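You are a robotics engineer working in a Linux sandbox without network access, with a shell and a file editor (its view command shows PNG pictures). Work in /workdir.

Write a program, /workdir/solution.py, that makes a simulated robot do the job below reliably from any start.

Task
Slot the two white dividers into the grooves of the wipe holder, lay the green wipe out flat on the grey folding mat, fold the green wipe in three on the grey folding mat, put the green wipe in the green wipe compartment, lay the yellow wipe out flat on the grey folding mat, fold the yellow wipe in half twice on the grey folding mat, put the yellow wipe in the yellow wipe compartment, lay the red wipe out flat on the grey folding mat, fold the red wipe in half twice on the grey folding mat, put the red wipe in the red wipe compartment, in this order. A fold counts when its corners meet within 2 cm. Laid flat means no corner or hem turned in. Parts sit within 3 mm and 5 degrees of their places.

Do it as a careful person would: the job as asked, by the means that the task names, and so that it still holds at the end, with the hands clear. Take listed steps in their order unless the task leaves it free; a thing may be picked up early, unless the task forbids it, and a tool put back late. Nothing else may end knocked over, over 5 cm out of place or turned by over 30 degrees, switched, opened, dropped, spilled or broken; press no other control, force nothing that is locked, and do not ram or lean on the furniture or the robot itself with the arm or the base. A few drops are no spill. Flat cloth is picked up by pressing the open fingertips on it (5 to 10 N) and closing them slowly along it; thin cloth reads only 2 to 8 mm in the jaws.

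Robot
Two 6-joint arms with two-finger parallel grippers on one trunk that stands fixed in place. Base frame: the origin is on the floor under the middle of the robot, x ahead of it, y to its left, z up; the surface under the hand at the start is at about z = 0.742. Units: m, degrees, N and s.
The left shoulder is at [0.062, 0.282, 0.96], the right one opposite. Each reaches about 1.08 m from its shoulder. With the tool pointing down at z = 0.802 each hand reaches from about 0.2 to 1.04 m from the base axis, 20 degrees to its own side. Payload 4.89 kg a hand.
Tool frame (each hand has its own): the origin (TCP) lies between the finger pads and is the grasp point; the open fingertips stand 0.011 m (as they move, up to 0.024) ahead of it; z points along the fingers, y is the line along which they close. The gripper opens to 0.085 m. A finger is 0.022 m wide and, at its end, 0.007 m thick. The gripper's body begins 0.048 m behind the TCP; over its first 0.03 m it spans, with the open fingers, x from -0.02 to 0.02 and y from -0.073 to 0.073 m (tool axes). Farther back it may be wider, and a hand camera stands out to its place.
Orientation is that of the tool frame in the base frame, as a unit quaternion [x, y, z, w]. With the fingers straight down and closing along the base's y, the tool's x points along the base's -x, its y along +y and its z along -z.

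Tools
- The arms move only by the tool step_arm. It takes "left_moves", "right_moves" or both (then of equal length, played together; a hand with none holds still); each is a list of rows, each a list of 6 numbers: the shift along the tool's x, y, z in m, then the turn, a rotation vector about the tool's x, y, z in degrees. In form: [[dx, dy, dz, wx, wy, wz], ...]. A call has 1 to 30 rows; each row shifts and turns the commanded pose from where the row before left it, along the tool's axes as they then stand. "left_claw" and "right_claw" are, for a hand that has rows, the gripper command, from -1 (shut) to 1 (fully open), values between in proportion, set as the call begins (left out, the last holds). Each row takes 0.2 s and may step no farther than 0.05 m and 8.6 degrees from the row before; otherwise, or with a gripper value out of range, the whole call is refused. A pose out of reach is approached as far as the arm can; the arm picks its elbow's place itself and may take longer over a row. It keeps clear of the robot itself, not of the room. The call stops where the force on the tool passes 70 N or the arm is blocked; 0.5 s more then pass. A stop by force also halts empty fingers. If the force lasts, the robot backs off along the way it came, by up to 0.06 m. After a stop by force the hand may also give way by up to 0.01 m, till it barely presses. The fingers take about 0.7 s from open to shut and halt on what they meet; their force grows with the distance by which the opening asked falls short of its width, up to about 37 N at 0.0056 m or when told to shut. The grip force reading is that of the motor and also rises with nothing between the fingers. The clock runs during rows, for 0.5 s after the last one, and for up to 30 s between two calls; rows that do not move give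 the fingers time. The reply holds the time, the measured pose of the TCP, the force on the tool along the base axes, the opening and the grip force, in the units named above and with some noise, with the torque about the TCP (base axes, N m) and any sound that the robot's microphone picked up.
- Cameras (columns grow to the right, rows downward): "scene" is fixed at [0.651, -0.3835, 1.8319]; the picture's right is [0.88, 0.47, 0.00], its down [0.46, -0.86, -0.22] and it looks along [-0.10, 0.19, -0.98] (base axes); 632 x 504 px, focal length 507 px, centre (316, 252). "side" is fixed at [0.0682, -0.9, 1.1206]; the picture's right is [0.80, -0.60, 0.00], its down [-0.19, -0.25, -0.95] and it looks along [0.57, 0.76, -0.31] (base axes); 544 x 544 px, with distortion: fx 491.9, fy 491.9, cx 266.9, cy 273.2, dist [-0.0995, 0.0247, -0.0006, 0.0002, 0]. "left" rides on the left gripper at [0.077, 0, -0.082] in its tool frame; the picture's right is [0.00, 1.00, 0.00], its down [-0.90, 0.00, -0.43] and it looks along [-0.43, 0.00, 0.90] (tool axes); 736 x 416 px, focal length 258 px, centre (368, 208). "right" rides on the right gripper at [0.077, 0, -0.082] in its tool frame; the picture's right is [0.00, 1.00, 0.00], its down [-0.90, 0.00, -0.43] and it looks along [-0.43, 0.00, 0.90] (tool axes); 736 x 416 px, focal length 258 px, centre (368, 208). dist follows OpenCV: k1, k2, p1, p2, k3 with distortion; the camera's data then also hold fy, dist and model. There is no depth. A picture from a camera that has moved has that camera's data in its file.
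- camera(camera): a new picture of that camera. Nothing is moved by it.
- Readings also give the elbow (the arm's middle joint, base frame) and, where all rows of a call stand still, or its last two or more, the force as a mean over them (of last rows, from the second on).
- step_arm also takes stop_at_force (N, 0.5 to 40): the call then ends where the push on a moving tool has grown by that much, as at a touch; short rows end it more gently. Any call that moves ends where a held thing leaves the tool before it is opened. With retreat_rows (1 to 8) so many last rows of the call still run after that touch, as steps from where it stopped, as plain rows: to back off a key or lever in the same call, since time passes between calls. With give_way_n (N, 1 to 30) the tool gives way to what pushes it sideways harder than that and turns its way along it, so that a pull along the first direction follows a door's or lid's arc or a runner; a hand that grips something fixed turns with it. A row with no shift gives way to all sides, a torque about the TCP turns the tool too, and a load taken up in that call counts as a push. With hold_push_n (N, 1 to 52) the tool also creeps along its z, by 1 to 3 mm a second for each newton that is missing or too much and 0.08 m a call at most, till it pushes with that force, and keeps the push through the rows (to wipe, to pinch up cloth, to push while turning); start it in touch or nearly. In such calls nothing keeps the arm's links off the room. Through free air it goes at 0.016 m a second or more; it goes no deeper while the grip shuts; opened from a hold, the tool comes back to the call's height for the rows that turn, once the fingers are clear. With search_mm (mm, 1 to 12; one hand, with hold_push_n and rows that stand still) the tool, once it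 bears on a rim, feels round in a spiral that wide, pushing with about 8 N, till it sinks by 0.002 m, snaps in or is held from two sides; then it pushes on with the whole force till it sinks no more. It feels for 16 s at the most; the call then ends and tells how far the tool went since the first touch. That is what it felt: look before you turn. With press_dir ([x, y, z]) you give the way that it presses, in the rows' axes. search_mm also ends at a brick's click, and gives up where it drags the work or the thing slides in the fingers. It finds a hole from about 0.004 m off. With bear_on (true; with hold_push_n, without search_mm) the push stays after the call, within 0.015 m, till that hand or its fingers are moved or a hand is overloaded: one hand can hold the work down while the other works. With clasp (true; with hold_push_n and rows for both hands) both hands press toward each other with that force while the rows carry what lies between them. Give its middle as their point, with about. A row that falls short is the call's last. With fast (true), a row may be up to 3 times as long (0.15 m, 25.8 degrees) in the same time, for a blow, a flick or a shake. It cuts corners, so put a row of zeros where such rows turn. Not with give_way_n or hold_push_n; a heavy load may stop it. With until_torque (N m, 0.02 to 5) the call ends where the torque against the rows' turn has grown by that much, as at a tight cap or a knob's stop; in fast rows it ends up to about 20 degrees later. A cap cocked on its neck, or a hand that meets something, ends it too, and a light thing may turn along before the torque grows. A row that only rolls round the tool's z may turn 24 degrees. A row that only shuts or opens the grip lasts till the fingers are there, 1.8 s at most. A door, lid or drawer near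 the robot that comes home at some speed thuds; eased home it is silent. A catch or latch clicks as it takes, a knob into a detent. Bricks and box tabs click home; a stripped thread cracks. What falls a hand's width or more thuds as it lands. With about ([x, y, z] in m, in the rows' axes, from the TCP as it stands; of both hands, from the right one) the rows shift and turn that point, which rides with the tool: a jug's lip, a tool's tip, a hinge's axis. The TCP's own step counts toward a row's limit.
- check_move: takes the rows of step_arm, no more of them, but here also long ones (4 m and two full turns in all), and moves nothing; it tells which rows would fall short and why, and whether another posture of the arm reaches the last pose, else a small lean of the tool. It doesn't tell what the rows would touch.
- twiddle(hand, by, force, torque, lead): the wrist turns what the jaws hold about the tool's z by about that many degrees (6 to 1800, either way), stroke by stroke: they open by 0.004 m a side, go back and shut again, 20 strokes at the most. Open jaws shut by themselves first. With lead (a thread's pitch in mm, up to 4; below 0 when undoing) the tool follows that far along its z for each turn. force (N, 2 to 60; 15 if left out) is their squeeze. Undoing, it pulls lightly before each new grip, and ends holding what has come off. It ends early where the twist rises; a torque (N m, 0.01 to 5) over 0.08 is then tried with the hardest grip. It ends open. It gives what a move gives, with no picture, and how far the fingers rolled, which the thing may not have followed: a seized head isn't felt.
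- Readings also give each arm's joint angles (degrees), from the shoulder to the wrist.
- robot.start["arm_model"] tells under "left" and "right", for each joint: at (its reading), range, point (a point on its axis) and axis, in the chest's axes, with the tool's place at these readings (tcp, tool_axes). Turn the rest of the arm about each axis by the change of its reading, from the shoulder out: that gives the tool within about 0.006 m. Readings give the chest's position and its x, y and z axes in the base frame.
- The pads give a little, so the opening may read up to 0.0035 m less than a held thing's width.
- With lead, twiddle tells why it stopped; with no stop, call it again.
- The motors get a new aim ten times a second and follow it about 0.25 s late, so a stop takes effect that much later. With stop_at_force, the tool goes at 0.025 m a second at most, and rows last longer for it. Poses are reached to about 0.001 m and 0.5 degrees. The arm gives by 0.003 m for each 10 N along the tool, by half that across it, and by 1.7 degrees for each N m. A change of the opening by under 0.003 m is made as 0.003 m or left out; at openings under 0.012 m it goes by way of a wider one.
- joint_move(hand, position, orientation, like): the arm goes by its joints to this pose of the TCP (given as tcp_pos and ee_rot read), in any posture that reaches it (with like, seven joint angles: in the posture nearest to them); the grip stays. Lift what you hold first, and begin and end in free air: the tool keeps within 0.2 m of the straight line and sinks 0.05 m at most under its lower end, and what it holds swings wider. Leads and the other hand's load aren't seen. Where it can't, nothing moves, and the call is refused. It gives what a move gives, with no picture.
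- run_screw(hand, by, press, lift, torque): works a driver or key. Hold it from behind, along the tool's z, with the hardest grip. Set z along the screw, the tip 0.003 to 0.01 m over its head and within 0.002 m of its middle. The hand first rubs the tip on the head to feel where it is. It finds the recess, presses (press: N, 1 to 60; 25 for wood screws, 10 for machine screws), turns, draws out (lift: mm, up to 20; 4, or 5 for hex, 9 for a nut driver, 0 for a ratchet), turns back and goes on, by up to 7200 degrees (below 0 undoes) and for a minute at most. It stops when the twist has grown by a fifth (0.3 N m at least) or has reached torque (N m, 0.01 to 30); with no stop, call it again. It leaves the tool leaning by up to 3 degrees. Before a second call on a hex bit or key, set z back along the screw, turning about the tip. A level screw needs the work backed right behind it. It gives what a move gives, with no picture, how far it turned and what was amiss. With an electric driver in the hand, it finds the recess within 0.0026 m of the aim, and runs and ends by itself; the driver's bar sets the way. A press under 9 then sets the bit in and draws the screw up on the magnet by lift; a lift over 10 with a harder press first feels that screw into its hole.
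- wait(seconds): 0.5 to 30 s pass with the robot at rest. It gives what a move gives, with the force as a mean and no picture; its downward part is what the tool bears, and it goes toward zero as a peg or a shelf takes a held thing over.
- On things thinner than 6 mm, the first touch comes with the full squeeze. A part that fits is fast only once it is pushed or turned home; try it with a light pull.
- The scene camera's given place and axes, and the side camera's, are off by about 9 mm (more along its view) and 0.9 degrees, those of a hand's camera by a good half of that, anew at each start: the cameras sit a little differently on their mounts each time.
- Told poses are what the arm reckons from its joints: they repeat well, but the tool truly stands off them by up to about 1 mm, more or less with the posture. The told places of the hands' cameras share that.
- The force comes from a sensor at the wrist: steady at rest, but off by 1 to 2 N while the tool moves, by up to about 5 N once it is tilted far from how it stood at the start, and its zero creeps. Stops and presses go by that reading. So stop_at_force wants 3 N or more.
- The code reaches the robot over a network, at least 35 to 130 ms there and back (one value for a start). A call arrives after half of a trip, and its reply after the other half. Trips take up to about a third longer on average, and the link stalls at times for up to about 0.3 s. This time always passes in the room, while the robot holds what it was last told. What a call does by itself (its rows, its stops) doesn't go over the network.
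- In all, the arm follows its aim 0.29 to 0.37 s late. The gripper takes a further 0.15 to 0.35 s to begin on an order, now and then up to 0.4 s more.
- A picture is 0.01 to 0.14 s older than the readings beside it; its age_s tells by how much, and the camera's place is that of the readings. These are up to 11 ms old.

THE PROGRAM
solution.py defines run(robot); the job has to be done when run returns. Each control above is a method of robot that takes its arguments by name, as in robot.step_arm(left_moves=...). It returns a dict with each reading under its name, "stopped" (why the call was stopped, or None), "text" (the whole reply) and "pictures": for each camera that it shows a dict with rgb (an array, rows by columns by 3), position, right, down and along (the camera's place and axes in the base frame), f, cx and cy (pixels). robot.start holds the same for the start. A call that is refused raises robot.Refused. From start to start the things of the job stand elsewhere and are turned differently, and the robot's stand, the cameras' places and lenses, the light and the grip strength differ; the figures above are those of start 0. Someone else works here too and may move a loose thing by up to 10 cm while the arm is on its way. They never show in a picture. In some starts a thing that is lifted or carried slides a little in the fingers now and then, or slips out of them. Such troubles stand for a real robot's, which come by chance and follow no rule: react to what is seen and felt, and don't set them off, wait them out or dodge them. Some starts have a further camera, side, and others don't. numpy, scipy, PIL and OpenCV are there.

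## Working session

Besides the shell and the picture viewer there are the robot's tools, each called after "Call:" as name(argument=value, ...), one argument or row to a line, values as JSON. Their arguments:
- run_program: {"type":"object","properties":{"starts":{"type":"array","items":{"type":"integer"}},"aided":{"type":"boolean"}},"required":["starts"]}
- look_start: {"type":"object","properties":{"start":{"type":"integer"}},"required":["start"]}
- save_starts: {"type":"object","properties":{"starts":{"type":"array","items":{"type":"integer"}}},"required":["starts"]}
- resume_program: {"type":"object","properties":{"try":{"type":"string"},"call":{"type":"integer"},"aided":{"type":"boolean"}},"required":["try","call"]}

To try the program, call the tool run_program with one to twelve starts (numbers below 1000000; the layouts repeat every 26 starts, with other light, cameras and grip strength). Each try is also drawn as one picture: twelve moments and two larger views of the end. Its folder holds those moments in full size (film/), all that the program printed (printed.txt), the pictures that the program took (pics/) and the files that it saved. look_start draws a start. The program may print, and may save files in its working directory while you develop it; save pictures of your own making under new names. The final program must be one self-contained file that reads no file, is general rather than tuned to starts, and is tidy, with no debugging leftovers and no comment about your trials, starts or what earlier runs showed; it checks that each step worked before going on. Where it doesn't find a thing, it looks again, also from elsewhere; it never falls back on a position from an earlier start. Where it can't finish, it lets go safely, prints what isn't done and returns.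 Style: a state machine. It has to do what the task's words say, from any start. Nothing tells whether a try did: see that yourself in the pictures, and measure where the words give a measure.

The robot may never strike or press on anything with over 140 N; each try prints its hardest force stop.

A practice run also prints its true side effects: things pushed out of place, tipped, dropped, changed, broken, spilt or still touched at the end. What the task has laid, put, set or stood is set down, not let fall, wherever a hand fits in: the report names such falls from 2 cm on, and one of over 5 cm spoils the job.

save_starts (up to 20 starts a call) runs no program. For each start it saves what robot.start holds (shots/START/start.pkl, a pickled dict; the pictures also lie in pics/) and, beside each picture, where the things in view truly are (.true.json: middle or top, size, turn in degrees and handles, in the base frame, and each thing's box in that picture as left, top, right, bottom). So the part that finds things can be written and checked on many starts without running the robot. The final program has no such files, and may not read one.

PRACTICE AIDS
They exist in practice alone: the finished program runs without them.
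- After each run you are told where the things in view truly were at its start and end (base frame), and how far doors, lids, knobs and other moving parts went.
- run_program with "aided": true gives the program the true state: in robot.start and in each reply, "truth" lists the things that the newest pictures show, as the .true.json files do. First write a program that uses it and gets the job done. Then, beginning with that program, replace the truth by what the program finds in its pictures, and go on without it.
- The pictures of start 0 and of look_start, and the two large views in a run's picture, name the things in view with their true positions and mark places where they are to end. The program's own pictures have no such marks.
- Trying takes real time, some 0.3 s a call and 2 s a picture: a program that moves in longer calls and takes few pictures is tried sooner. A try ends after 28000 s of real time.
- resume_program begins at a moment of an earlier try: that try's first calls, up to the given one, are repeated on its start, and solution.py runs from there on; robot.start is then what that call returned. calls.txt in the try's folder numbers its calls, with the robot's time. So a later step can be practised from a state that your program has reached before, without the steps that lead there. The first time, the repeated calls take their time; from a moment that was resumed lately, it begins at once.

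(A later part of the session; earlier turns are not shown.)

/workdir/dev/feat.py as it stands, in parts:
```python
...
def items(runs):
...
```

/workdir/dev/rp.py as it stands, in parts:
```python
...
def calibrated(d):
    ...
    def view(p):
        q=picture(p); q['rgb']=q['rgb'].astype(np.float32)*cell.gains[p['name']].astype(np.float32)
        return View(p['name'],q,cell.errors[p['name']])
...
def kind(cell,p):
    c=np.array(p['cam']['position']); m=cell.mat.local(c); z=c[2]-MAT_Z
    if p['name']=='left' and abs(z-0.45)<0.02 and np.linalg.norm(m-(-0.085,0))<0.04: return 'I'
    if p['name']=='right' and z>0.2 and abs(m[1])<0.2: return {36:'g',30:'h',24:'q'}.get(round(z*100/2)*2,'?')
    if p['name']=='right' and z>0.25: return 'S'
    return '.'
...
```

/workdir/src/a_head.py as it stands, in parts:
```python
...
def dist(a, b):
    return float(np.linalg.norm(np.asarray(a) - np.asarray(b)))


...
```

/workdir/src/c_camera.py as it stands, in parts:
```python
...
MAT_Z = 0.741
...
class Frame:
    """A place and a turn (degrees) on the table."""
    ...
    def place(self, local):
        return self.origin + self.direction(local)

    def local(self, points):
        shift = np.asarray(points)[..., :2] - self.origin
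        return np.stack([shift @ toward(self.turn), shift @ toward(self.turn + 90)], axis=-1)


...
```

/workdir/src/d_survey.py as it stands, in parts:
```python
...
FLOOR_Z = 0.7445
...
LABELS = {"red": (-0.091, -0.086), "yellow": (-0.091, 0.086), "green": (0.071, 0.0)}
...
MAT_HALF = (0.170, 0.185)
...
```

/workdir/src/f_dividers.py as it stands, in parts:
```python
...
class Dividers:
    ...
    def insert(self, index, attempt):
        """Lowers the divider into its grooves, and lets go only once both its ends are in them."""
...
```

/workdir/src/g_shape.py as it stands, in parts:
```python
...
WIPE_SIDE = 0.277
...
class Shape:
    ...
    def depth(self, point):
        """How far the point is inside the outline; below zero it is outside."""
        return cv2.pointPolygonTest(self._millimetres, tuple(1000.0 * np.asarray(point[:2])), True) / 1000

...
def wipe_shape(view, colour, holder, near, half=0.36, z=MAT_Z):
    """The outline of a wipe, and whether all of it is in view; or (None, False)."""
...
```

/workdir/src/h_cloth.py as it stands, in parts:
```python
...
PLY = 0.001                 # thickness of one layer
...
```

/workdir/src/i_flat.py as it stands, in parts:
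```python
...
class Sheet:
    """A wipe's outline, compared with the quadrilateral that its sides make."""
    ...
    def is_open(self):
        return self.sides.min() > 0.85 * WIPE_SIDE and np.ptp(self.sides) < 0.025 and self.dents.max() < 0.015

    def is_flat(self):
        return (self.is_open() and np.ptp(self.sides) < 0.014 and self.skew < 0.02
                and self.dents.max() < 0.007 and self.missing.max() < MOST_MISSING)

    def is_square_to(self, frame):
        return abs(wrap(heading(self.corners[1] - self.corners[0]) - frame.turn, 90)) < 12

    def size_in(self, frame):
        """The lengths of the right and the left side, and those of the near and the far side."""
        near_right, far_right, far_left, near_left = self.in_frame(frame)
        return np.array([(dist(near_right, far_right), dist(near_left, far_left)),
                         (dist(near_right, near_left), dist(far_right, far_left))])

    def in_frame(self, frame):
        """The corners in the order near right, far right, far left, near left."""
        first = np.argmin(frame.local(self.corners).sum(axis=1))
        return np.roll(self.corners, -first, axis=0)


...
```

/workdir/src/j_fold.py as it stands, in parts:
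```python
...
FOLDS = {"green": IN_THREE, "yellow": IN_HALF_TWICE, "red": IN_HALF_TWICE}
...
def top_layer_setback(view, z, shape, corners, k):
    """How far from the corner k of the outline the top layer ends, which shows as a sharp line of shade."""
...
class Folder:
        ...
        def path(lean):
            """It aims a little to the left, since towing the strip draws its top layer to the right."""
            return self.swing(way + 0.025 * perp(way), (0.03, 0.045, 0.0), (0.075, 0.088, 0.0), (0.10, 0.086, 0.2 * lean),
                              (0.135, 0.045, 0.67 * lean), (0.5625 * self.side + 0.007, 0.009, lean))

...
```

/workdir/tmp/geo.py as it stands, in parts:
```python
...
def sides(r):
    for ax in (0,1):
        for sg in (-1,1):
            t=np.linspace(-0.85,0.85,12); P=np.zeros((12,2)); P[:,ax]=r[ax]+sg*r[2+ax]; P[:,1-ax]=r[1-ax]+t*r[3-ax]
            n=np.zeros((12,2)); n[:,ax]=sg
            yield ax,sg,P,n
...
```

```bash
cd /workdir; cat dev/rp.py; cat dev/load.py; cat dev/full.py; cat src/dbg.py; ls runs | tail -14; ls runs/137_start520 runs/137_start520/pics | head -30
```

```text
"""replays the pictures of an unaided run"""
import sys,re,glob
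sys.path.insert(0,'/workdir/dev')
import load
from load import *
load.log=lambda *a:None; load.dbg_look=lambda *a:None
def pics(d):
    times=[float(l.split()[1]) for l in open(d+'/calls.txt') if l.strip().endswith('camera')]
    calls=[int(l.split()[0]) for l in open(d+'/calls.txt') if l.strip().endswith('camera')]
    F=[f for f in sorted(glob.glob(d+'/pics/*.png')) if not os.path.basename(f).startswith('000')]
    return [dict(f=f,name=f.split('_')[-1][:-4],t=t,call=c,cam=json.load(open(f[:-3]+'json'))) for f,t,c in zip(F,times,calls)]
def picture(p): return dict(p['cam'],rgb=cv2.imread(p['f'])[...,::-1])
def calibrated(d):
    fn=d+'/cal.pkl'; L=pics(d)
    cell=Cell.__new__(Cell); cell.errors={n:np.zeros(7) for n in ('scene',*HANDS)}; cell.gains={n:np.ones(3) for n in cell.errors}; cell.holder=cell.mat=None
    def view(p):
        q=picture(p); q['rgb']=q['rgb'].astype(np.float32)*cell.gains[p['name']].astype(np.float32)
        return View(p['name'],q,cell.errors[p['name']])
    cell.view=view
    if os.path.exists(fn):
        cell.errors,cell.gains,h,m=pickle.load(open(fn,'rb')); cell.holder,cell.mat=Frame(*h),Frame(*m)
    else:
        it=iter(L); cell.look=lambda c:view(next(it)); cell.travel=cell.viewpoint=lambda *a,**k:None
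        cell.survey(); pickle.dump((cell.errors,cell.gains,(cell.holder.origin,cell.holder.turn),(cell.mat.origin,cell.mat.turn)),open(fn,'wb'))
    return cell,L
def kind(cell,p):
    c=np.array(p['cam']['position']); m=cell.mat.local(c); z=c[2]-MAT_Z
    if p['name']=='left' and abs(z-0.45)<0.02 and np.linalg.norm(m-(-0.085,0))<0.04: return 'I'
    if p['name']=='right' and z>0.2 and abs(m[1])<0.2: return {36:'g',30:'h',24:'q'}.get(round(z*100/2)*2,'?')
    if p['name']=='right' and z>0.25: return 'S'
    return '.'
def story(d):
    cell,L=calibrated(d); out=[]; 
    for p in L[7:]:
        k=kind(cell,p)
        if k in 'I':
            v=cell.view(p); best=None
            for col in FOLDS:
                sh,whole=wipe_shape(v,col,cell.holder,cell.mat.origin)
                if sh and dist(sh.middle,cell.mat.origin)<0.15: best=(col,sh)
            if best:
                s=Sheet(best[1]); p.update(col=best[0],area=best[1].area/WIPE_SIDE**2,sides=s.sides,miss=s.missing,dent=s.dents,flat=s.is_flat(),open=s.is_open(),skew=s.skew,on=bool(np.all(np.abs(cell.mat.local(best[1].points))<np.add(MAT_HALF,0.004))),sq=s.is_square_to(cell.mat))
        p['kind']=k; out.append(p)
    return out
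if __name__=='__main__':
    from multiprocessing import Pool
    cv2.setNumThreads(1)
    D=sorted(glob.glob(f'/workdir/runs/{sys.argv[1]}_start*'))
    R=dict(zip(D,Pool(2).map(story,D,1))); pickle.dump(R,open(f'/workdir/tmp/story{sys.argv[1]}.pkl','wb'))
    for d,S in R.items():
        print(d[-3:],' '.join((p['col'][0]+'%.0f'%(100*p['area'])+('F' if p['flat'] else 'o' if p['open'] else '')+('' if p['on'] or not p['open'] else '!') if 'col' in p else p['kind']) for p in S if p['kind']!='.'))
import sys,pickle,glob,json,os
sys.path.insert(0,'/workdir/dev')
from mont import montage
for f in ['a_head','dbg']+[os.path.basename(p)[:-3] for p in sorted(glob.glob('/workdir/src/[b-z]_*.py'))]:
    exec(compile(open(f'/workdir/src/{f}.py').read(),f,'exec'))
def log(*a): print(*a)
def start_truth(i):
    T={}
    for c in ('scene','left','right'):
        for t in json.load(open(f'/workdir/shots/{i}/pics/000_{c}.true.json'))['things']: T.setdefault(t['name'],t)
    return T

UNTIL = 1000
_next, _inspect = Job.next_thing, Job.inspect_wipe
def _nt(self):
    P['colour'] = self.colours[0] if self.colours else None
    return _next(self)
def _in(self):
    if self.cell.arms.reading['t'] > UNTIL: return State.DONE
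    return _inspect(self)
Job.next_thing, Job.inspect_wipe = _nt, _in
run = guarded(run)
_m = Folder.is_true
def _t(self, *a):
    ok = _m(self, *a); log('VERDICT', ok)
    return ok
Folder.is_true = _t

import time, pickle, os, sys, json  #DBG
np.set_printoptions(precision=4, suppress=True, linewidth=200)
T0 = time.time()
def log(*a):
    with open('log.txt', 'a') as f: print(f'[{time.time()-T0:5.0f}]', *a, file=f)
NCALL = [0]
def dbg_move(arms, part, t_real, t_sim, options):
    L = arms.reading
    for t in L.get('truth') or []:
        if t['name'].endswith('wipe'): TRUTH[t['name']] = t
    s = ' '.join(f"{h[0]} {L[h+'_tcp_pos']} e{1000*dist(L[h+'_tcp_pos'],part[h][-1].pos):.0f} F{L[h+'_force']} o{L[h+'_opening']}" for h in part)
    extra = [l for l in L['text'].split('\n') if not (l.startswith(('t:', 'left_', 'right_', 'chest', 'truth')) or 'joints allow' in l)]
    log(f"  t={L['t']:.1f} ({L['t']-t_sim:.1f}s, real {time.time()-t_real:.1f})", s, options or '', (L['stopped'] or '')[:110], [e[:200] for e in extra if not L['stopped'] or e[:30] not in L['stopped']] or '')
def truth_of(reply, name):
    return [t for t in (reply.get('truth') or []) if t['name'] == name]
def save_img(name, rgb):
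    cv2.imwrite(name + '.jpg', np.ascontiguousarray(rgb[..., ::-1]), [cv2.IMWRITE_JPEG_QUALITY, 92])
def save_pkl(name, obj):
    pickle.dump(obj, open(name + '.pkl', 'wb'))
TRUTH = {}
NLOOK = [0]
def dbg_look(cell, view, reply):
    NLOOK[0] += 1
    TRUTH.pop('white divider', None)
    for t in reply.get('truth') or []:
        if t['name'] == 'white divider': TRUTH.setdefault(t['name'], []).append(t)
        else: TRUTH[t['name']] = t
    pic = dict(view.picture); pic['rgb'] = np.asarray(reply['pictures'][view.name]['rgb'])
    save_pkl(f'look{NLOOK[0]:03d}_{view.name}', {'pic': pic, 'name': view.name, 'error': cell.errors[view.name], 'gains': cell.gains[view.name], 'truth': dict(TRUTH), 'mat': cell.mat and (cell.mat.origin, cell.mat.turn), 'holder': cell.holder and (cell.holder.origin, cell.holder.turn), 't': cell.arms.reading['t']})
    log('look', NLOOK[0], view.name)
def dbg_wipe(cell, colour, tag):
    t = TRUTH.get(colour + ' wipe')
    if t:
        c = np.array(t['own_corners'])
        log('TRUTH', tag, colour, 'open', t['lies_open'], 'top', t['top_z'], 'sides', [round(dist(c[i], c[(i+1) % 4]), 3) for i in range(4)], (c - at(cell.mat.origin, 0.741)).round(3).tolist())
def guarded(f):
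    def g(robot):
        try: f(robot)
        except Exception:
            import traceback; log(traceback.format_exc()); print('EXC', traceback.format_exc()[-200:])
    return g
NSNAP = [0]
def snap(robot, hand, crop=True):
    p = np.asarray(robot.camera(camera=hand)['pictures'][hand]['rgb']); NSNAP[0] += 1
    save_img(f'snap{NSNAP[0]:02d}', p[110:340, 208:528] if crop is True else p[crop] if crop else p)
P = dict(snaps=False, film='', tents=False, gfar=-0.004, gbite=0.04, lead=0.05, gtug=0.0, gside=0.02)
def start_number():
    try: return int(os.getcwd().split('start')[-1])
    except ValueError: return 0
def dbg_fold(cell, colour, tag):
    t = TRUTH.get(colour + ' wipe')
    if not t: return
    c = 1000 * (np.array(t['own_corners']) - at(cell.mat.origin, 0.741))
    d = c[:, None] - c[None]; d2 = np.linalg.norm(d[..., :2], axis=-1); d3 = np.linalg.norm(d, axis=-1)
    near = (d2 < 45)
    log('TRUE', tag, colour[0], t['lies_open'], ' '.join('%.0f,%.0f,%.0f' % tuple(p) for p in c), 'max2d %.0f 3d %.0f' % (d2[near].max(), d3[near].max()) if near.sum() > 4 else '')
def dbg_hang(cloth, hand, tag):
    tip = cloth.arms.measured(hand).tip
    for t in cloth.arms.reading.get('truth') or []:
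        if t['name'].endswith('wipe') and t['name'][:-5] == P.get('colour'):
            log('HANG', tag, ' '.join('%.0f,%.0f,%.0f' % tuple(p) for p in 1000 * (np.array(t['own_corners']) - tip)))
def dbg_now(cell, colour, tag):
    for t in cell.arms.reading.get('truth') or []:
        if t['name'].endswith('wipe'): TRUTH[t['name']] = t
    dbg_fold(cell, colour, tag)
def dbg_stage(cloth, grips):
    R = cloth.arms.reading
    log('STAGE', ' '.join('%s o%.0f F%.0f T%.2f' % (h[0], 1000 * R[h + '_opening'], R[h + '_force'][2], np.array(R[h + '_torque'])[:2] @ toward(g.yaw)) for h, g in grips.items()))
    for h, g in grips.items():
        if P.get('tents') and isinstance(g, Ridge) and 0.020 < R[h + '_opening'] < 0.039:
            v = cloth.cell.look(h); log('TENT', h, NLOOK[0], round(1000 * R[h + '_opening']), json.dumps([*np.round(g.middle, 4), round(g.yaw, 1), g.lean]))
        if h[0] in P['film']: snap(cloth.cell.robot, h)
136_start310
136_start311
137_start520
137_start522
137_start524
137_start526
137_start528
137_start530
137_start532
137_start534
137_start536
137_start538
137_start540
137_start542
runs/137_start520:
cal.pkl
calls.txt
film
film.png
pics
printed.txt
solution.py

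runs/137_start520/pics:
000_left.json
000_left.png
000_right.json
000_right.png
000_scene.json
000_scene.png
000_side.json
000_side.png
002_scene.json
002_scene.png
004_left.json
004_left.png
005_right.json
005_right.png
007_left.json
007_left.png
008_right.json
008_right.png
011_left.json
011_left.png
```

```bash
cd /workdir; cat src/h_cloth.py src/g_shape.py
```

```text
# ---------------------------------------------------------------- handling cloth

PLY = 0.001                 # thickness of one layer
BITE = 0.034                # how much cloth a pinch gathers at a hem
PINCH_OPENING = 0.039
HELD = 0.0005               # the jaws read more than this with cloth between them
JAMMED = 0.0055             # and more than this where the gathered cloth stands crosswise between them


def tip_shortfall(opening):
    """How far the fingertips stand back from their shut position at this opening."""
    return 0.0567 - np.sqrt(0.057 ** 2 - (opening / 2 - 0.006) ** 2)


def spreading_lean(apart):
    """Hands that work close together lean away from each other."""
    return float(np.interp(apart, (0.10, 0.23), (30.0, 0.0)))


@dataclass(frozen=True)
class Grip:
    """A pinch across an edge of a wipe. The inner finger stays where it is set down on the cloth;
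    the outer one runs along the ground and gathers all layers against it."""
    edge: np.ndarray
    inward: np.ndarray
    yaw: float
    layers: int = 1
    lean: float = 0.0       # about the closing line, the fingers pointing along the yaw
    ground: float = MAT_Z
    bite: float = BITE
    tug: float = 0.0        # so far the inner finger first draws the top layer inward, which curls a fold up
    hover = 0.003

    @property
    def opening(self):
        return self.bite + 0.005 + self.tug

    @property
    def push(self):
        return (7.0, 7.0, 10.0, 15.0, 15.0)[self.layers]

    @property
    def drift(self):
        return at(self.tug * self.inward, 0.0)

    @property
    def stages(self):
        if self.layers < 3:
            return 0.026, 0.013, 0.0
        return tuple(np.linspace(self.opening, 0.014, round(self.bite / 0.01) + 1)[0 if self.tug else 1:])

    def pose(self, opening):
        """The hand tilts as it shuts, so that the outer finger stays down."""
        gap = max(opening, 0.006)
        rise = (1.0, 2.0, 1.5, 3.5, 2.5)[self.layers] * PLY
        slope = rise / ((self.opening if self.layers < 2 else gap) + FINGER)
        height = self.ground + slope * (gap / 2 + FINGER) + 0.011 * abs(np.sin(np.radians(self.lean)))
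        lean = np.degrees(np.arcsin(slope)) * self.inward + self.lean * toward(self.yaw)
        pose = Pose.with_tip(at(self.edge + (self.bite - gap / 2) * self.inward, height), self.yaw, lean)
        return pose.shifted(tip_shortfall(opening) * pose.axes[:, 2])


@dataclass(frozen=True)
class Ridge:
    """A pinch on the line of a fold, which runs along the yaw. Both fingers draw the cloth in and raise it."""
    middle: np.ndarray
    yaw: float
    opening, hover, push, drift, stages = 0.045, 0.004, 7.0, (0.0, 0.0, 0.0), (0.0343, 0.0237, 0.013)

    def pose(self, opening):
        pose = Pose.with_tip(at(self.middle, MAT_Z), self.yaw)
        return pose.shifted(tip_shortfall(opening) * pose.axes[:, 2])


class Cloth:
    """What the hands do with a wipe."""

    def __init__(self, cell):
        self.cell, self.arms = cell, cell.arms

    def fitted(self, hand, grip):
        """The grip, leaned as far as the arm's reach asks for; None if it is out of reach."""
        out = np.sign((grip.edge - self.arms.shoulder[hand][:2]) @ toward(grip.yaw))
        for extra in range(0, 31, 3):
            leaned = replace(grip, lean=grip.lean + out * extra)
            pose = leaned.pose(grip.opening)
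            if min(self.arms.spare_reach(hand, p) for p in (pose, pose.raised(0.045))) > 0.01:
                return leaned
            if out * grip.lean < 0:
                break
        return None

    def holds(self, hands):
        return all(self.arms.opening(h) > HELD for h in hands)

    def approach(self, poses, opening, colour, shape):
        """Brings the hands down to their poses, after a last look whether the wipe still lies as `shape` has it."""
        self.cell.travel(self.cell.make_room({h: pose.raised(0.042) for h, pose in poses.items()}), opening=opening)
        if has_moved(self.cell.look(next(iter(poses))), colour, shape):
            raise StepFailed("the wipe has been moved")
        if self.arms.move(poses, step=0.022):
            raise StepFailed("a hand met something above the wipe")

    def pinch(self, grips, colour, shape):
        opening = max(grip.opening for grip in grips.values())
        self.approach({h: grip.pose(opening).raised(grip.hover) for h, grip in grips.items()}, opening, colour, shape)
        self.gather(grips)

    def gather(self, grips):
        """Presses the open fingertips on the cloth and closes them slowly along it."""
        arms, kind = self.arms, max(grips.values(), key=lambda grip: grip.push)
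        poses = {h: grip.pose(kind.opening) for h, grip in grips.items()}
        arms.grip(grips, None, rest=2, hold_push_n=kind.push)
        for opening in kind.stages:
            if kind.stages[-1]: dbg_stage(self, grips)  #DBG
            lift = {h: arms.aim[h].pos[2] - poses[h].pos[2] for h in grips}
            poses = {h: grip.pose(opening).shifted(grip.drift) for h, grip in grips.items()}
            arms.move({h: poses[h].raised(lift[h]) for h in grips}, opening=opening, hold_push_n=kind.push)
        if kind.stages[-1]:
            dbg_stage(self, grips)  #DBG
            arms.move({h: arms.aim[h].raised(0.0003 * kind.push) for h in grips})
            arms.grip(grips, 0.0)
        else:
            self.settle(grips)
        log('PINCH', [(h[0], getattr(g, 'layers', 'R'), round(getattr(g, 'lean', 0)), arms.opening(h)) for h, g in grips.items()])  #DBG
        if not self.holds(grips):
            raise StepFailed("the pinch did not catch the wipe")

    def settle(self, hands):
        """Shuts the jaws firmly; where the gathered cloth jams them, they ease and shut again."""
        arms = self.arms
        if max(arms.opening(h) for h in hands) > 0.003:
            arms.grip(hands, 0.0)
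        jammed = [h for h in hands if arms.opening(h) > JAMMED]
        if jammed:
            arms.grip(jammed, max(arms.opening(h) for h in jammed) + 0.006)
            arms.grip(jammed, 0.0)

    def carry(self, paths, **options):
        """Leads the holding hands through their poses."""
        arms = self.arms
        stopped = arms.move({h: [arms.within_reach(h, p) for p in path] for h, path in paths.items()}, **options)
        if not self.holds(paths):
            raise StepFailed("the wipe slipped from the fingers")
        short = max(dist(arms.measured(h).tip, path[-1].tip) for h, path in paths.items())
        if (stopped or short > 0.02) and "stop_at_force" not in options:
            raise StepFailed("a hand was held up on its way")

    def smooth_off(self, ways, layers):
        """Lets go, and strokes the gathered edge flat with the hind finger."""
        arms, opening = self.arms, 0.05
        arms.grip(ways, opening)
        paths = {}
        for h, way in ways.items():
            here = arms.aim[h]
            level = here.raised(MAT_Z + (layers + 3.5) * PLY - tip_shortfall(opening) - here.tip[2])
            reach = opening / 2 + BITE + 0.006
            paths[h] = [level, level.shifted(at(reach * way, 0.0)), level.shifted(at(reach * way, 0.05))]
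        arms.move({h: [arms.within_reach(h, p, level=True) for p in path] for h, path in paths.items()}, step=0.014)

    def draw_out(self, hand):
        """Hangs the wipe from one hand and lays it out aslant across the mat."""
        mat, here = self.cell.mat, self.arms.aim[hand]
        start, end = mat.place((-0.15, -0.10)), mat.place((0.11, 0.15))
        way = unit(end - start)
        yaw = heading(way) - 90
        self.carry({hand: [Pose.with_tip(at(here.tip, MAT_Z + 0.32), here.yaw),
                           Pose.with_tip(at(start, MAT_Z + 0.39), yaw)]}, ease=4)
        self.carry({hand: [Pose.with_tip(at(start, MAT_Z + 0.33), yaw),
                           Pose.with_tip(at(end, MAT_Z + 0.010), yaw)]}, step=0.04, ease=4)
        self.smooth_off({hand: way}, 4)

    def spread(self):
        """Hangs the wipe taut between both hands and draws it over the table's edge onto the mat."""
        mat, arms = self.cell.mat, self.arms

        def poses(width, lean, *places):
            middle = 0.012 + max(0.0, width / 2 - 0.13)
            yaws = {h: mat.turn - 90 * SIDE[h] for h in HANDS}
            return {h: [Pose.with_tip(at(mat.place((x, middle + SIDE[h] * width / 2)), MAT_Z + z), yaws[h],
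                                      lean * toward(yaws[h])) for x, z in places] for h in HANDS}

        width = dist(arms.aim["left"].tip, arms.aim["right"].tip)
        lean = spreading_lean(width)
        paths = poses(width, lean, (-0.12, 0.30), (-0.215, 0.30))
        self.carry({h: [arms.aim[h].raised(0.10)] + paths[h] for h in HANDS}, ease=3)
        self.carry(poses(0.37, lean, (-0.215, 0.30)), step=0.01, stop_at_force=3)
        width = dist(arms.aim["left"].tip, arms.aim["right"].tip) - 0.006
        log('width', round(width, 3))  #DBG
        self.carry(poses(width, spreading_lean(width), (-0.215, 0.20), (-0.08, 0.12), (0.105, 0.006)), step=0.035, ease=4)
        self.smooth_off({h: toward(mat.turn) for h in HANDS}, 1)

    def stroke(self, hand, start, end):
        """Strokes just above the cloth with the shut fingers, which lays down what stands up."""
        yaw = wrap(heading(end - start) + 90, 180)
        first, last = (Pose.with_tip(at(p, MAT_Z + 3.5 * PLY), yaw) for p in (start, end))
        path = [self.arms.within_reach(hand, p) for p in (first.raised(0.04), first, last, last.raised(0.04))]
        self.cell.travel(self.cell.make_room({hand: path[0]}), opening=0.0)
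        self.arms.move({hand: path[1:]}, step=0.016)

    def let_go(self):
        """Frees the hands after a mishap. A wipe that hangs from a hand is laid on the mat first."""
        arms, self.cell.keeper = self.arms, None
        holding = [h for h in HANDS if HELD < arms.opening(h) < 0.02 and arms.aim[h].tip[2] > MAT_Z + 0.03]
        for hand in HANDS:
            if hand not in holding[:1] and arms.opening(hand) < 0.03:
                arms.grip([hand], PINCH_OPENING)
        if holding:
            hand, other = holding[0], OTHER[holding[0]]
            arms.move({other: arms.within_reach(other, arms.aim[other].shifted((0.0, 0.06 * SIDE[other], 0.06)))})
            self.cell.travel({other: self.cell.parked(other)})
            self.draw_out(hand)

# ---------------------------------------------------------------- the outline of a wipe

WIPE_SIDE = 0.277
FRINGE = 0.003              # an outline runs this far outside the hem
SATURATION = {"green": 0.2, "yellow": 0.36, "red": 0.3}     # the least that each wipe shows


@dataclass
class Corner:
    """A point of an outline where two straight stretches meet."""
    point: np.ndarray
    edges: tuple            # unit vectors along the two stretches, away from the point
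    lengths: tuple          # how far each of them stays straight
    angle: float
    blunt: float            # how far the outline stays behind the point


def line_through(points):
    middle = points.mean(axis=0)
    along = np.linalg.svd(points - middle, full_matrices=False)[2][0]
    return middle, along * np.sign(along @ (points[-1] - points[0]))


def meeting(first, second):
    (p, u), (q, v) = first, second
    return p + u * cross(q - p, v) / cross(u, v)


class Shape:
    """The outline of a wipe on the table, anticlockwise, with a point every millimetre."""

    def __init__(self, outline):
        outline = ndimage.gaussian_filter1d(np.asarray(outline, float), 1.5, axis=0, mode="wrap")
        if cv2.contourArea(outline.astype(np.float32), oriented=True) < 0:
            outline = outline[::-1]
        loop = np.vstack([outline, outline[:1]])
        run = np.r_[0.0, np.cumsum(np.linalg.norm(np.diff(loop, axis=0), axis=1))]
        steps = np.arange(0.0, run[-1], 0.001)
        self.points = np.c_[np.interp(steps, run, loop[:, 0]), np.interp(steps, run, loop[:, 1])]
        self._millimetres = (1000 * self.points).astype(np.float32)
        moments = cv2.moments(self._millimetres)
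        self.area = moments["m00"] * 1e-6
        self.middle = np.array([moments["m10"], moments["m01"]]) / moments["m00"] / 1000

    def depth(self, point):
        """How far the point is inside the outline; below zero it is outside."""
        return cv2.pointPolygonTest(self._millimetres, tuple(1000.0 * np.asarray(point[:2])), True) / 1000

    def stretch(self, index, first, last):
        """The points from `first` to `last` millimetres on from a point; negative counts backward."""
        way = 1 if last >= first else -1
        return self.points[(index + np.arange(first, last + way, way)) % len(self.points)]

    def inward(self, index, span=12):
        ends = self.stretch(index, -span, span)
        return perp(unit(ends[-1] - ends[0]))

    def corners(self):
        before = self.points - np.roll(self.points, 20, axis=0)
        after = np.roll(self.points, -20, axis=0) - self.points
        bend = np.degrees(np.arctan2(cross(before.T, after.T), (before * after).sum(axis=1)))
        peaks = np.flatnonzero((bend > 35) & (bend == ndimage.maximum_filter1d(bend, 41, mode="wrap")))
        corners = []
        for index in peaks:
            lines = [line_through(self.stretch(index, 10 * way, 50 * way)) for way in (1, -1)]
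            angle = np.degrees(np.arccos(np.clip(lines[0][1] @ lines[1][1], -1, 1)))
            if 25 < angle < 140:
                point = meeting(*lines)
                reaches = [self._straight(index, way, point) for way in (1, -1)]
                corners.append(Corner(point, tuple(line[1] for line in lines), tuple(reaches), angle, -self.depth(point)))
        return corners

    def frame_corners(self):
        """The corners, anticlockwise, of the quadrilateral that the middle parts of four sides make."""
        corners = cv2.boxPoints(cv2.minAreaRect(self._millimetres)) / 1000.0
        if cross(corners[1] - corners[0], corners[2] - corners[1]) < 0:
            corners = corners[::-1]
        for band in (0.03, 0.012):
            lines = []
            for a, b in zip(corners, np.roll(corners, -1, axis=0)):
                along, aside = (self.points - a) @ unit(b - a) / dist(a, b), cross(unit(b - a), (self.points - a).T)
                chosen = np.flatnonzero((np.abs(along - 0.5) < 0.36) & (np.abs(aside) < band))
                lines.append(line_through(self.points[chosen]) if len(chosen) > 20 else (a, unit(b - a)))
            corners = np.array([meeting(lines[k - 1], lines[k]) for k in range(4)])
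        return corners

    def _straight(self, index, way, start):
        length = 0.0
        for last in range(30, 300, 5):
            points = self.stretch(index, 8 * way, last * way)
            sway = cross(unit(points[-1] - start), (points - start).T)
            if np.abs(sway).max() > 0.004 + 0.02 * last / 1000:
                break
            length = dist(points[-1], start)
        return length


def wipe_mask(top, colour):
    smooth = cv2.GaussianBlur(top.rgb, (0, 0), 0.001 / top.cell)
    return colour_mask(smooth, colour, SATURATION[colour]) & top.seen


def wipe_shape(view, colour, holder, near, half=0.36, z=MAT_Z):
    """The outline of a wipe, and whether all of it is in view; or (None, False)."""
    top = TopView(view, near, half, z, cell=CELL if half < 0.4 else 2 * CELL)
    speck = 0.0021 / top.cell
    rays = np.c_[holder.place(WALL_LABEL[:, :2]), WALL_LABEL[:, 2]] - view.position
    wall_label = filled(top.to_pixels(view.position + rays * (z - view.position[2]) / rays[:, 2:]), top.seen.shape)
    mask = wipe_mask(top, colour) & ~(grown(wall_label, speck) & (colour == "green"))
    mask = opened(closed(opened(mask, speck), 2 * speck), speck)
    label = top.covered_by(Frame(holder.place(LABELS[colour]), holder.turn), np.add(LABEL_HALF, 0.012))
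    for outline in outlines(mask)[:3]:
        if (filled(outline, mask.shape) & ~label).sum() * top.cell ** 2 > 0.003:
            border = grown(~np.pad(top.seen, 1), 3)[1:-1, 1:-1]
            cut = border[outline[:, 1].astype(int), outline[:, 0].astype(int)].mean()
            return Shape(top.to_table(outline)), cut < 0.01
    return None, False


def has_moved(view, colour, shape):
    """Whether a close picture shows bare ground where the wipe was."""
    top = TopView(view, shape.middle, 0.25, cell=0.003)
    inside = ~grown(~filled(top.to_pixels(shape.points), top.seen.shape), 5) & ~grown(~top.seen, 6)
    inside &= np.linalg.norm(top.grid[..., :2] - view.position[:2], axis=-1) < 0.16
    bare = inside & ~wipe_mask(top, colour)
    log('moved?', int(inside.sum()), int(bare.sum()))  #DBG
    return bare.sum() > max(60, 0.15 * inside.sum())
```

```bash
cd /workdir; sed -i "s|F=\[f for f in sorted(glob.glob(d+'/pics/\*.png')) if not|F=[f for f in sorted(glob.glob(d+'/pics/*.png'),key=lambda f:int(os.path.basename(f).split('_')[0])) if not|" dev/rp.py; grep -n "F=\[" dev/rp.py; rm runs/137_start*/cal.pkl
cat > dev/rp2.py <<'E'
import sys
sys.path.insert(0,'/workdir/dev')
from rp import *
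def story2(d):
    cell,L=calibrated(d); out=[]; col='green'; side=WIPE_SIDE
    for p in L[7:]:
        k=kind(cell,p); p['kind']=k
        try:
            if k=='I':
                v=cell.view(p); order=list(FOLDS); 
                for c in order[order.index(col):]:
                    sh,whole=wipe_shape(v,c,cell.holder,cell.mat.origin)
                    if sh and dist(sh.middle,cell.mat.origin)<0.15:
                        col=c; s=Sheet(sh); loc=cell.mat.local(sh.points)
                        p.update(col=c,area=sh.area/WIPE_SIDE**2,sides=s.sides,miss=s.missing,dent=s.dents,flat=s.is_flat(),open=s.is_open(),skew=s.skew,
                                 over=(np.abs(loc)-MAT_HALF).max(axis=0),lo=loc.min(axis=0),hi=loc.max(axis=0),sq=s.is_square_to(cell.mat),corners=cell.mat.local(s.corners))
                        if s.is_flat(): side=s.sides.mean()
                        break
            elif k in 'hqgS':
                v=cell.view(p); three=col=='green'
                folds={'h':1,'q':2,'g':1,'S':-1}[k]
                if k=='S':
                    fr=Frame(cell.holder.place(LABELS[col]),cell.holder.turn+180); z=FLOOR_Z+0.005
                    sh,whole=wipe_shape(v,col,cell.holder,fr.origin,0.25,z)
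                else:
                    fr=cell.mat; z=MAT_Z+2*folds*PLY
                    sh,whole=wipe_shape(v,col,cell.holder,fr.origin,z=z)
                if sh:
                    s=Sheet(sh); c=s.in_frame(fr)
                    p.update(fcol=col,whole=whole,excess=s.size_in(fr)-side*np.array(FOLDS[col][folds])[:,None],blunt=-np.array([sh.depth(x) for x in c]),dent=s.dents,
                             setback=max(top_layer_setback(v,z,sh,c,j) for j in (range(4) if three else [1])),sq=s.is_square_to(fr),corners=fr.local(c),side=side)
        except Exception as e: p['err']=repr(e)
        out.append(p)
    return out
if __name__=='__main__':
    from multiprocessing import Pool
    cv2.setNumThreads(1)
    D=sorted(glob.glob(f'/workdir/runs/{sys.argv[1]}_start*'))
    R=dict(zip(D,Pool(2).map(story2,D,1))); pickle.dump(R,open(f'/workdir/tmp/story{sys.argv[1]}.pkl','wb'))
    for d,S in R.items():
        print(d[-3:],' '.join((p['col'][0]+'%.0f'%(100*p['area'])+('F' if p['flat'] else 'o' if p['open'] else '')+('' if p['over'].max()<0.004 or not p['open'] else '!') if 'col' in p else p['kind']) for p in S if p['kind']!='.'))
E
time OMP_NUM_THREADS=1 OPENBLAS_NUM_THREADS=1 python dev/rp2.py 137
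```

```text
10:    F=[f for f in sorted(glob.glob(d+'/pics/*.png'),key=lambda f:int(os.path.basename(f).split('_')[0])) if not os.path.basename(f).startswith('000')]
520 S S S S S S I g40 g66 g80 g97o g100F g S I y63 y100F h y49 y57 y52 y100F h q S I S y52 y67 y74 y101F h y47 y63 y71 y100F h q y26 y32 y48 y57 y38 y39 y69 y73 y70 y71 y75 y35 y51 y66 y96o y98o y96 y98F h y47 y41 y49 y62 y60 y95 y99o! y100F h q S I r43 r62 r89 r101F h h h q r27 r46 r54 r71 r99F h q r26 r70 r75 r97 r100o r102F h h q r27 r27 r75 r101o r101o r100o r97o! r100o r101F h q r27 r61 r60 r57 r100o r100o r100o r100o! r101o r101o! r100o r99o! r56 r56 r54 r68 r91 r99o r99o r101o r84
522 S S S S S S S ? S ? S S S S ? S ? S S S S ? S ? S S S S ? S ? S S S S ? S ? S S S S ? S ? S S S S ? S ? S S S S ?
524 S S S S S S I g41 g41 g98F g S I S g78 g83 g96o g96o! g101o g99o! g99o g97F! g101o g101o g65 g80 g99F g g38 g47 g39 g66 g82 g101F g S I y37 y58 y55 y75 y90 y100F h h q y26 y49 y49 y48 y69 y47 y52 y54 y84 y98o y99o y100F h q y26 y42 y54 y100F h h q y26 y44 y98o y101F! y101o y100o! y98 y39 y51 y100F h q S I r64 r102F h q S
526 S S S S S S I g43 g55 g101F g S I y40 y70 y99o y101F h y46 y62 y64 y101F h h h y45 y46 y69 y80 y98F h y47 y42 y63 y54 y74 y100F h q S I r55 r99F h q S
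528 S S S S S S I g61 g71 g98F g S I y46 y97o y93 y101F h q y26 y52 y63 y88 y99F h y48 y41 y48 y94 y98F h q S I r34 r52 r99F h q S
530 S S S S S S I g34 g48 g88 g89o g99o g101F g S I S g42 g91 g99F g g36 g32 g64 g99F g g37 g39 I g34 g80 g90 g97o g97o g101F g S I y39 y43 y38 y71 y97o y99F h q S I S y30 y67 y77 y101F h y47 y56 y81 y95o y83 y63 y28 y27 y31 y46 y46 y27 y32 y32 y28 y35 y36 y26 y26 y28 y25 y37 y23 y22
532 S S S S S S I g36 g69 g93 g101F g S I y47 y100F h y48 y63 y100F h y48 y49 y97 y101F h q S I r42 r76 r100F h r46 r54 r59 r68 r100F h q r26 r71 r80 r101F h q S
534 S S S S S S S S S S ? ? S I g43 g70 g100F g S I y43 y56 y84 y101F h y48 y57 y82 y100F! y101F h q y27 y71 y96 y101o y101F h q S I S I I y16 y17 y21 y56 I y30 y90 y99o! y100F h y46 y43 y60 y98o y98o y99o y100o y101F h q y26 y47 y36 y56 y60 y98o
536 S S S S S S I g37 g48 g46 g50 g37 g57 g67 g62 g97 g103F g S I y54 y82 y100o y100 y103o y103F h q S I r42 r68 r100F h q S I S r38 r52 r59 r66 r100F h q S I S r55 r99F h q S I S r35 r63 r92 r99F h q r27 r44 r49 r93o r100F h q r27 r41 r85 r101F h h q r27 r30 r56 r73 r99o r98F h q S I S I r32 r29 r28 r31 r39 r49 r98F h h q S
538 S S S S S S I g42 g88 g102F g S I S g41 g75 g82 g102F g S I y51 y92 y100F h q S I r57 r53 r65 r100F h q S
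540 S S S S S S I g53 g68 g101F g S I y45 y63 y65 y77 y101F h q S I S y60 y84 y100F h q S I r44 r47 r98F h r46 r59 r98o r99F h r48 r48 r72 r89 r99o r101F h h h r47 r50 r82 r93 r98o r99o! r91 r97o r100F h h h r46 r40 r45 r33 r43 r38 r34 r32 r46 r40 r71 r95o r91 r98F h r47 r57 r81 r98o r97o r88 r96o
542 S S S S S S I g45 g44 g34 g34 g67 g98 g94o g97F g g33 g32 g34 g38 g84 g102F g S I y40 y49 y94o y101F h y49 y48 y70 y94 y101F h q S I r32 r43 r100F h q S
real	0m48.386s
user	1m22.993s
sys	0m8.719s
```

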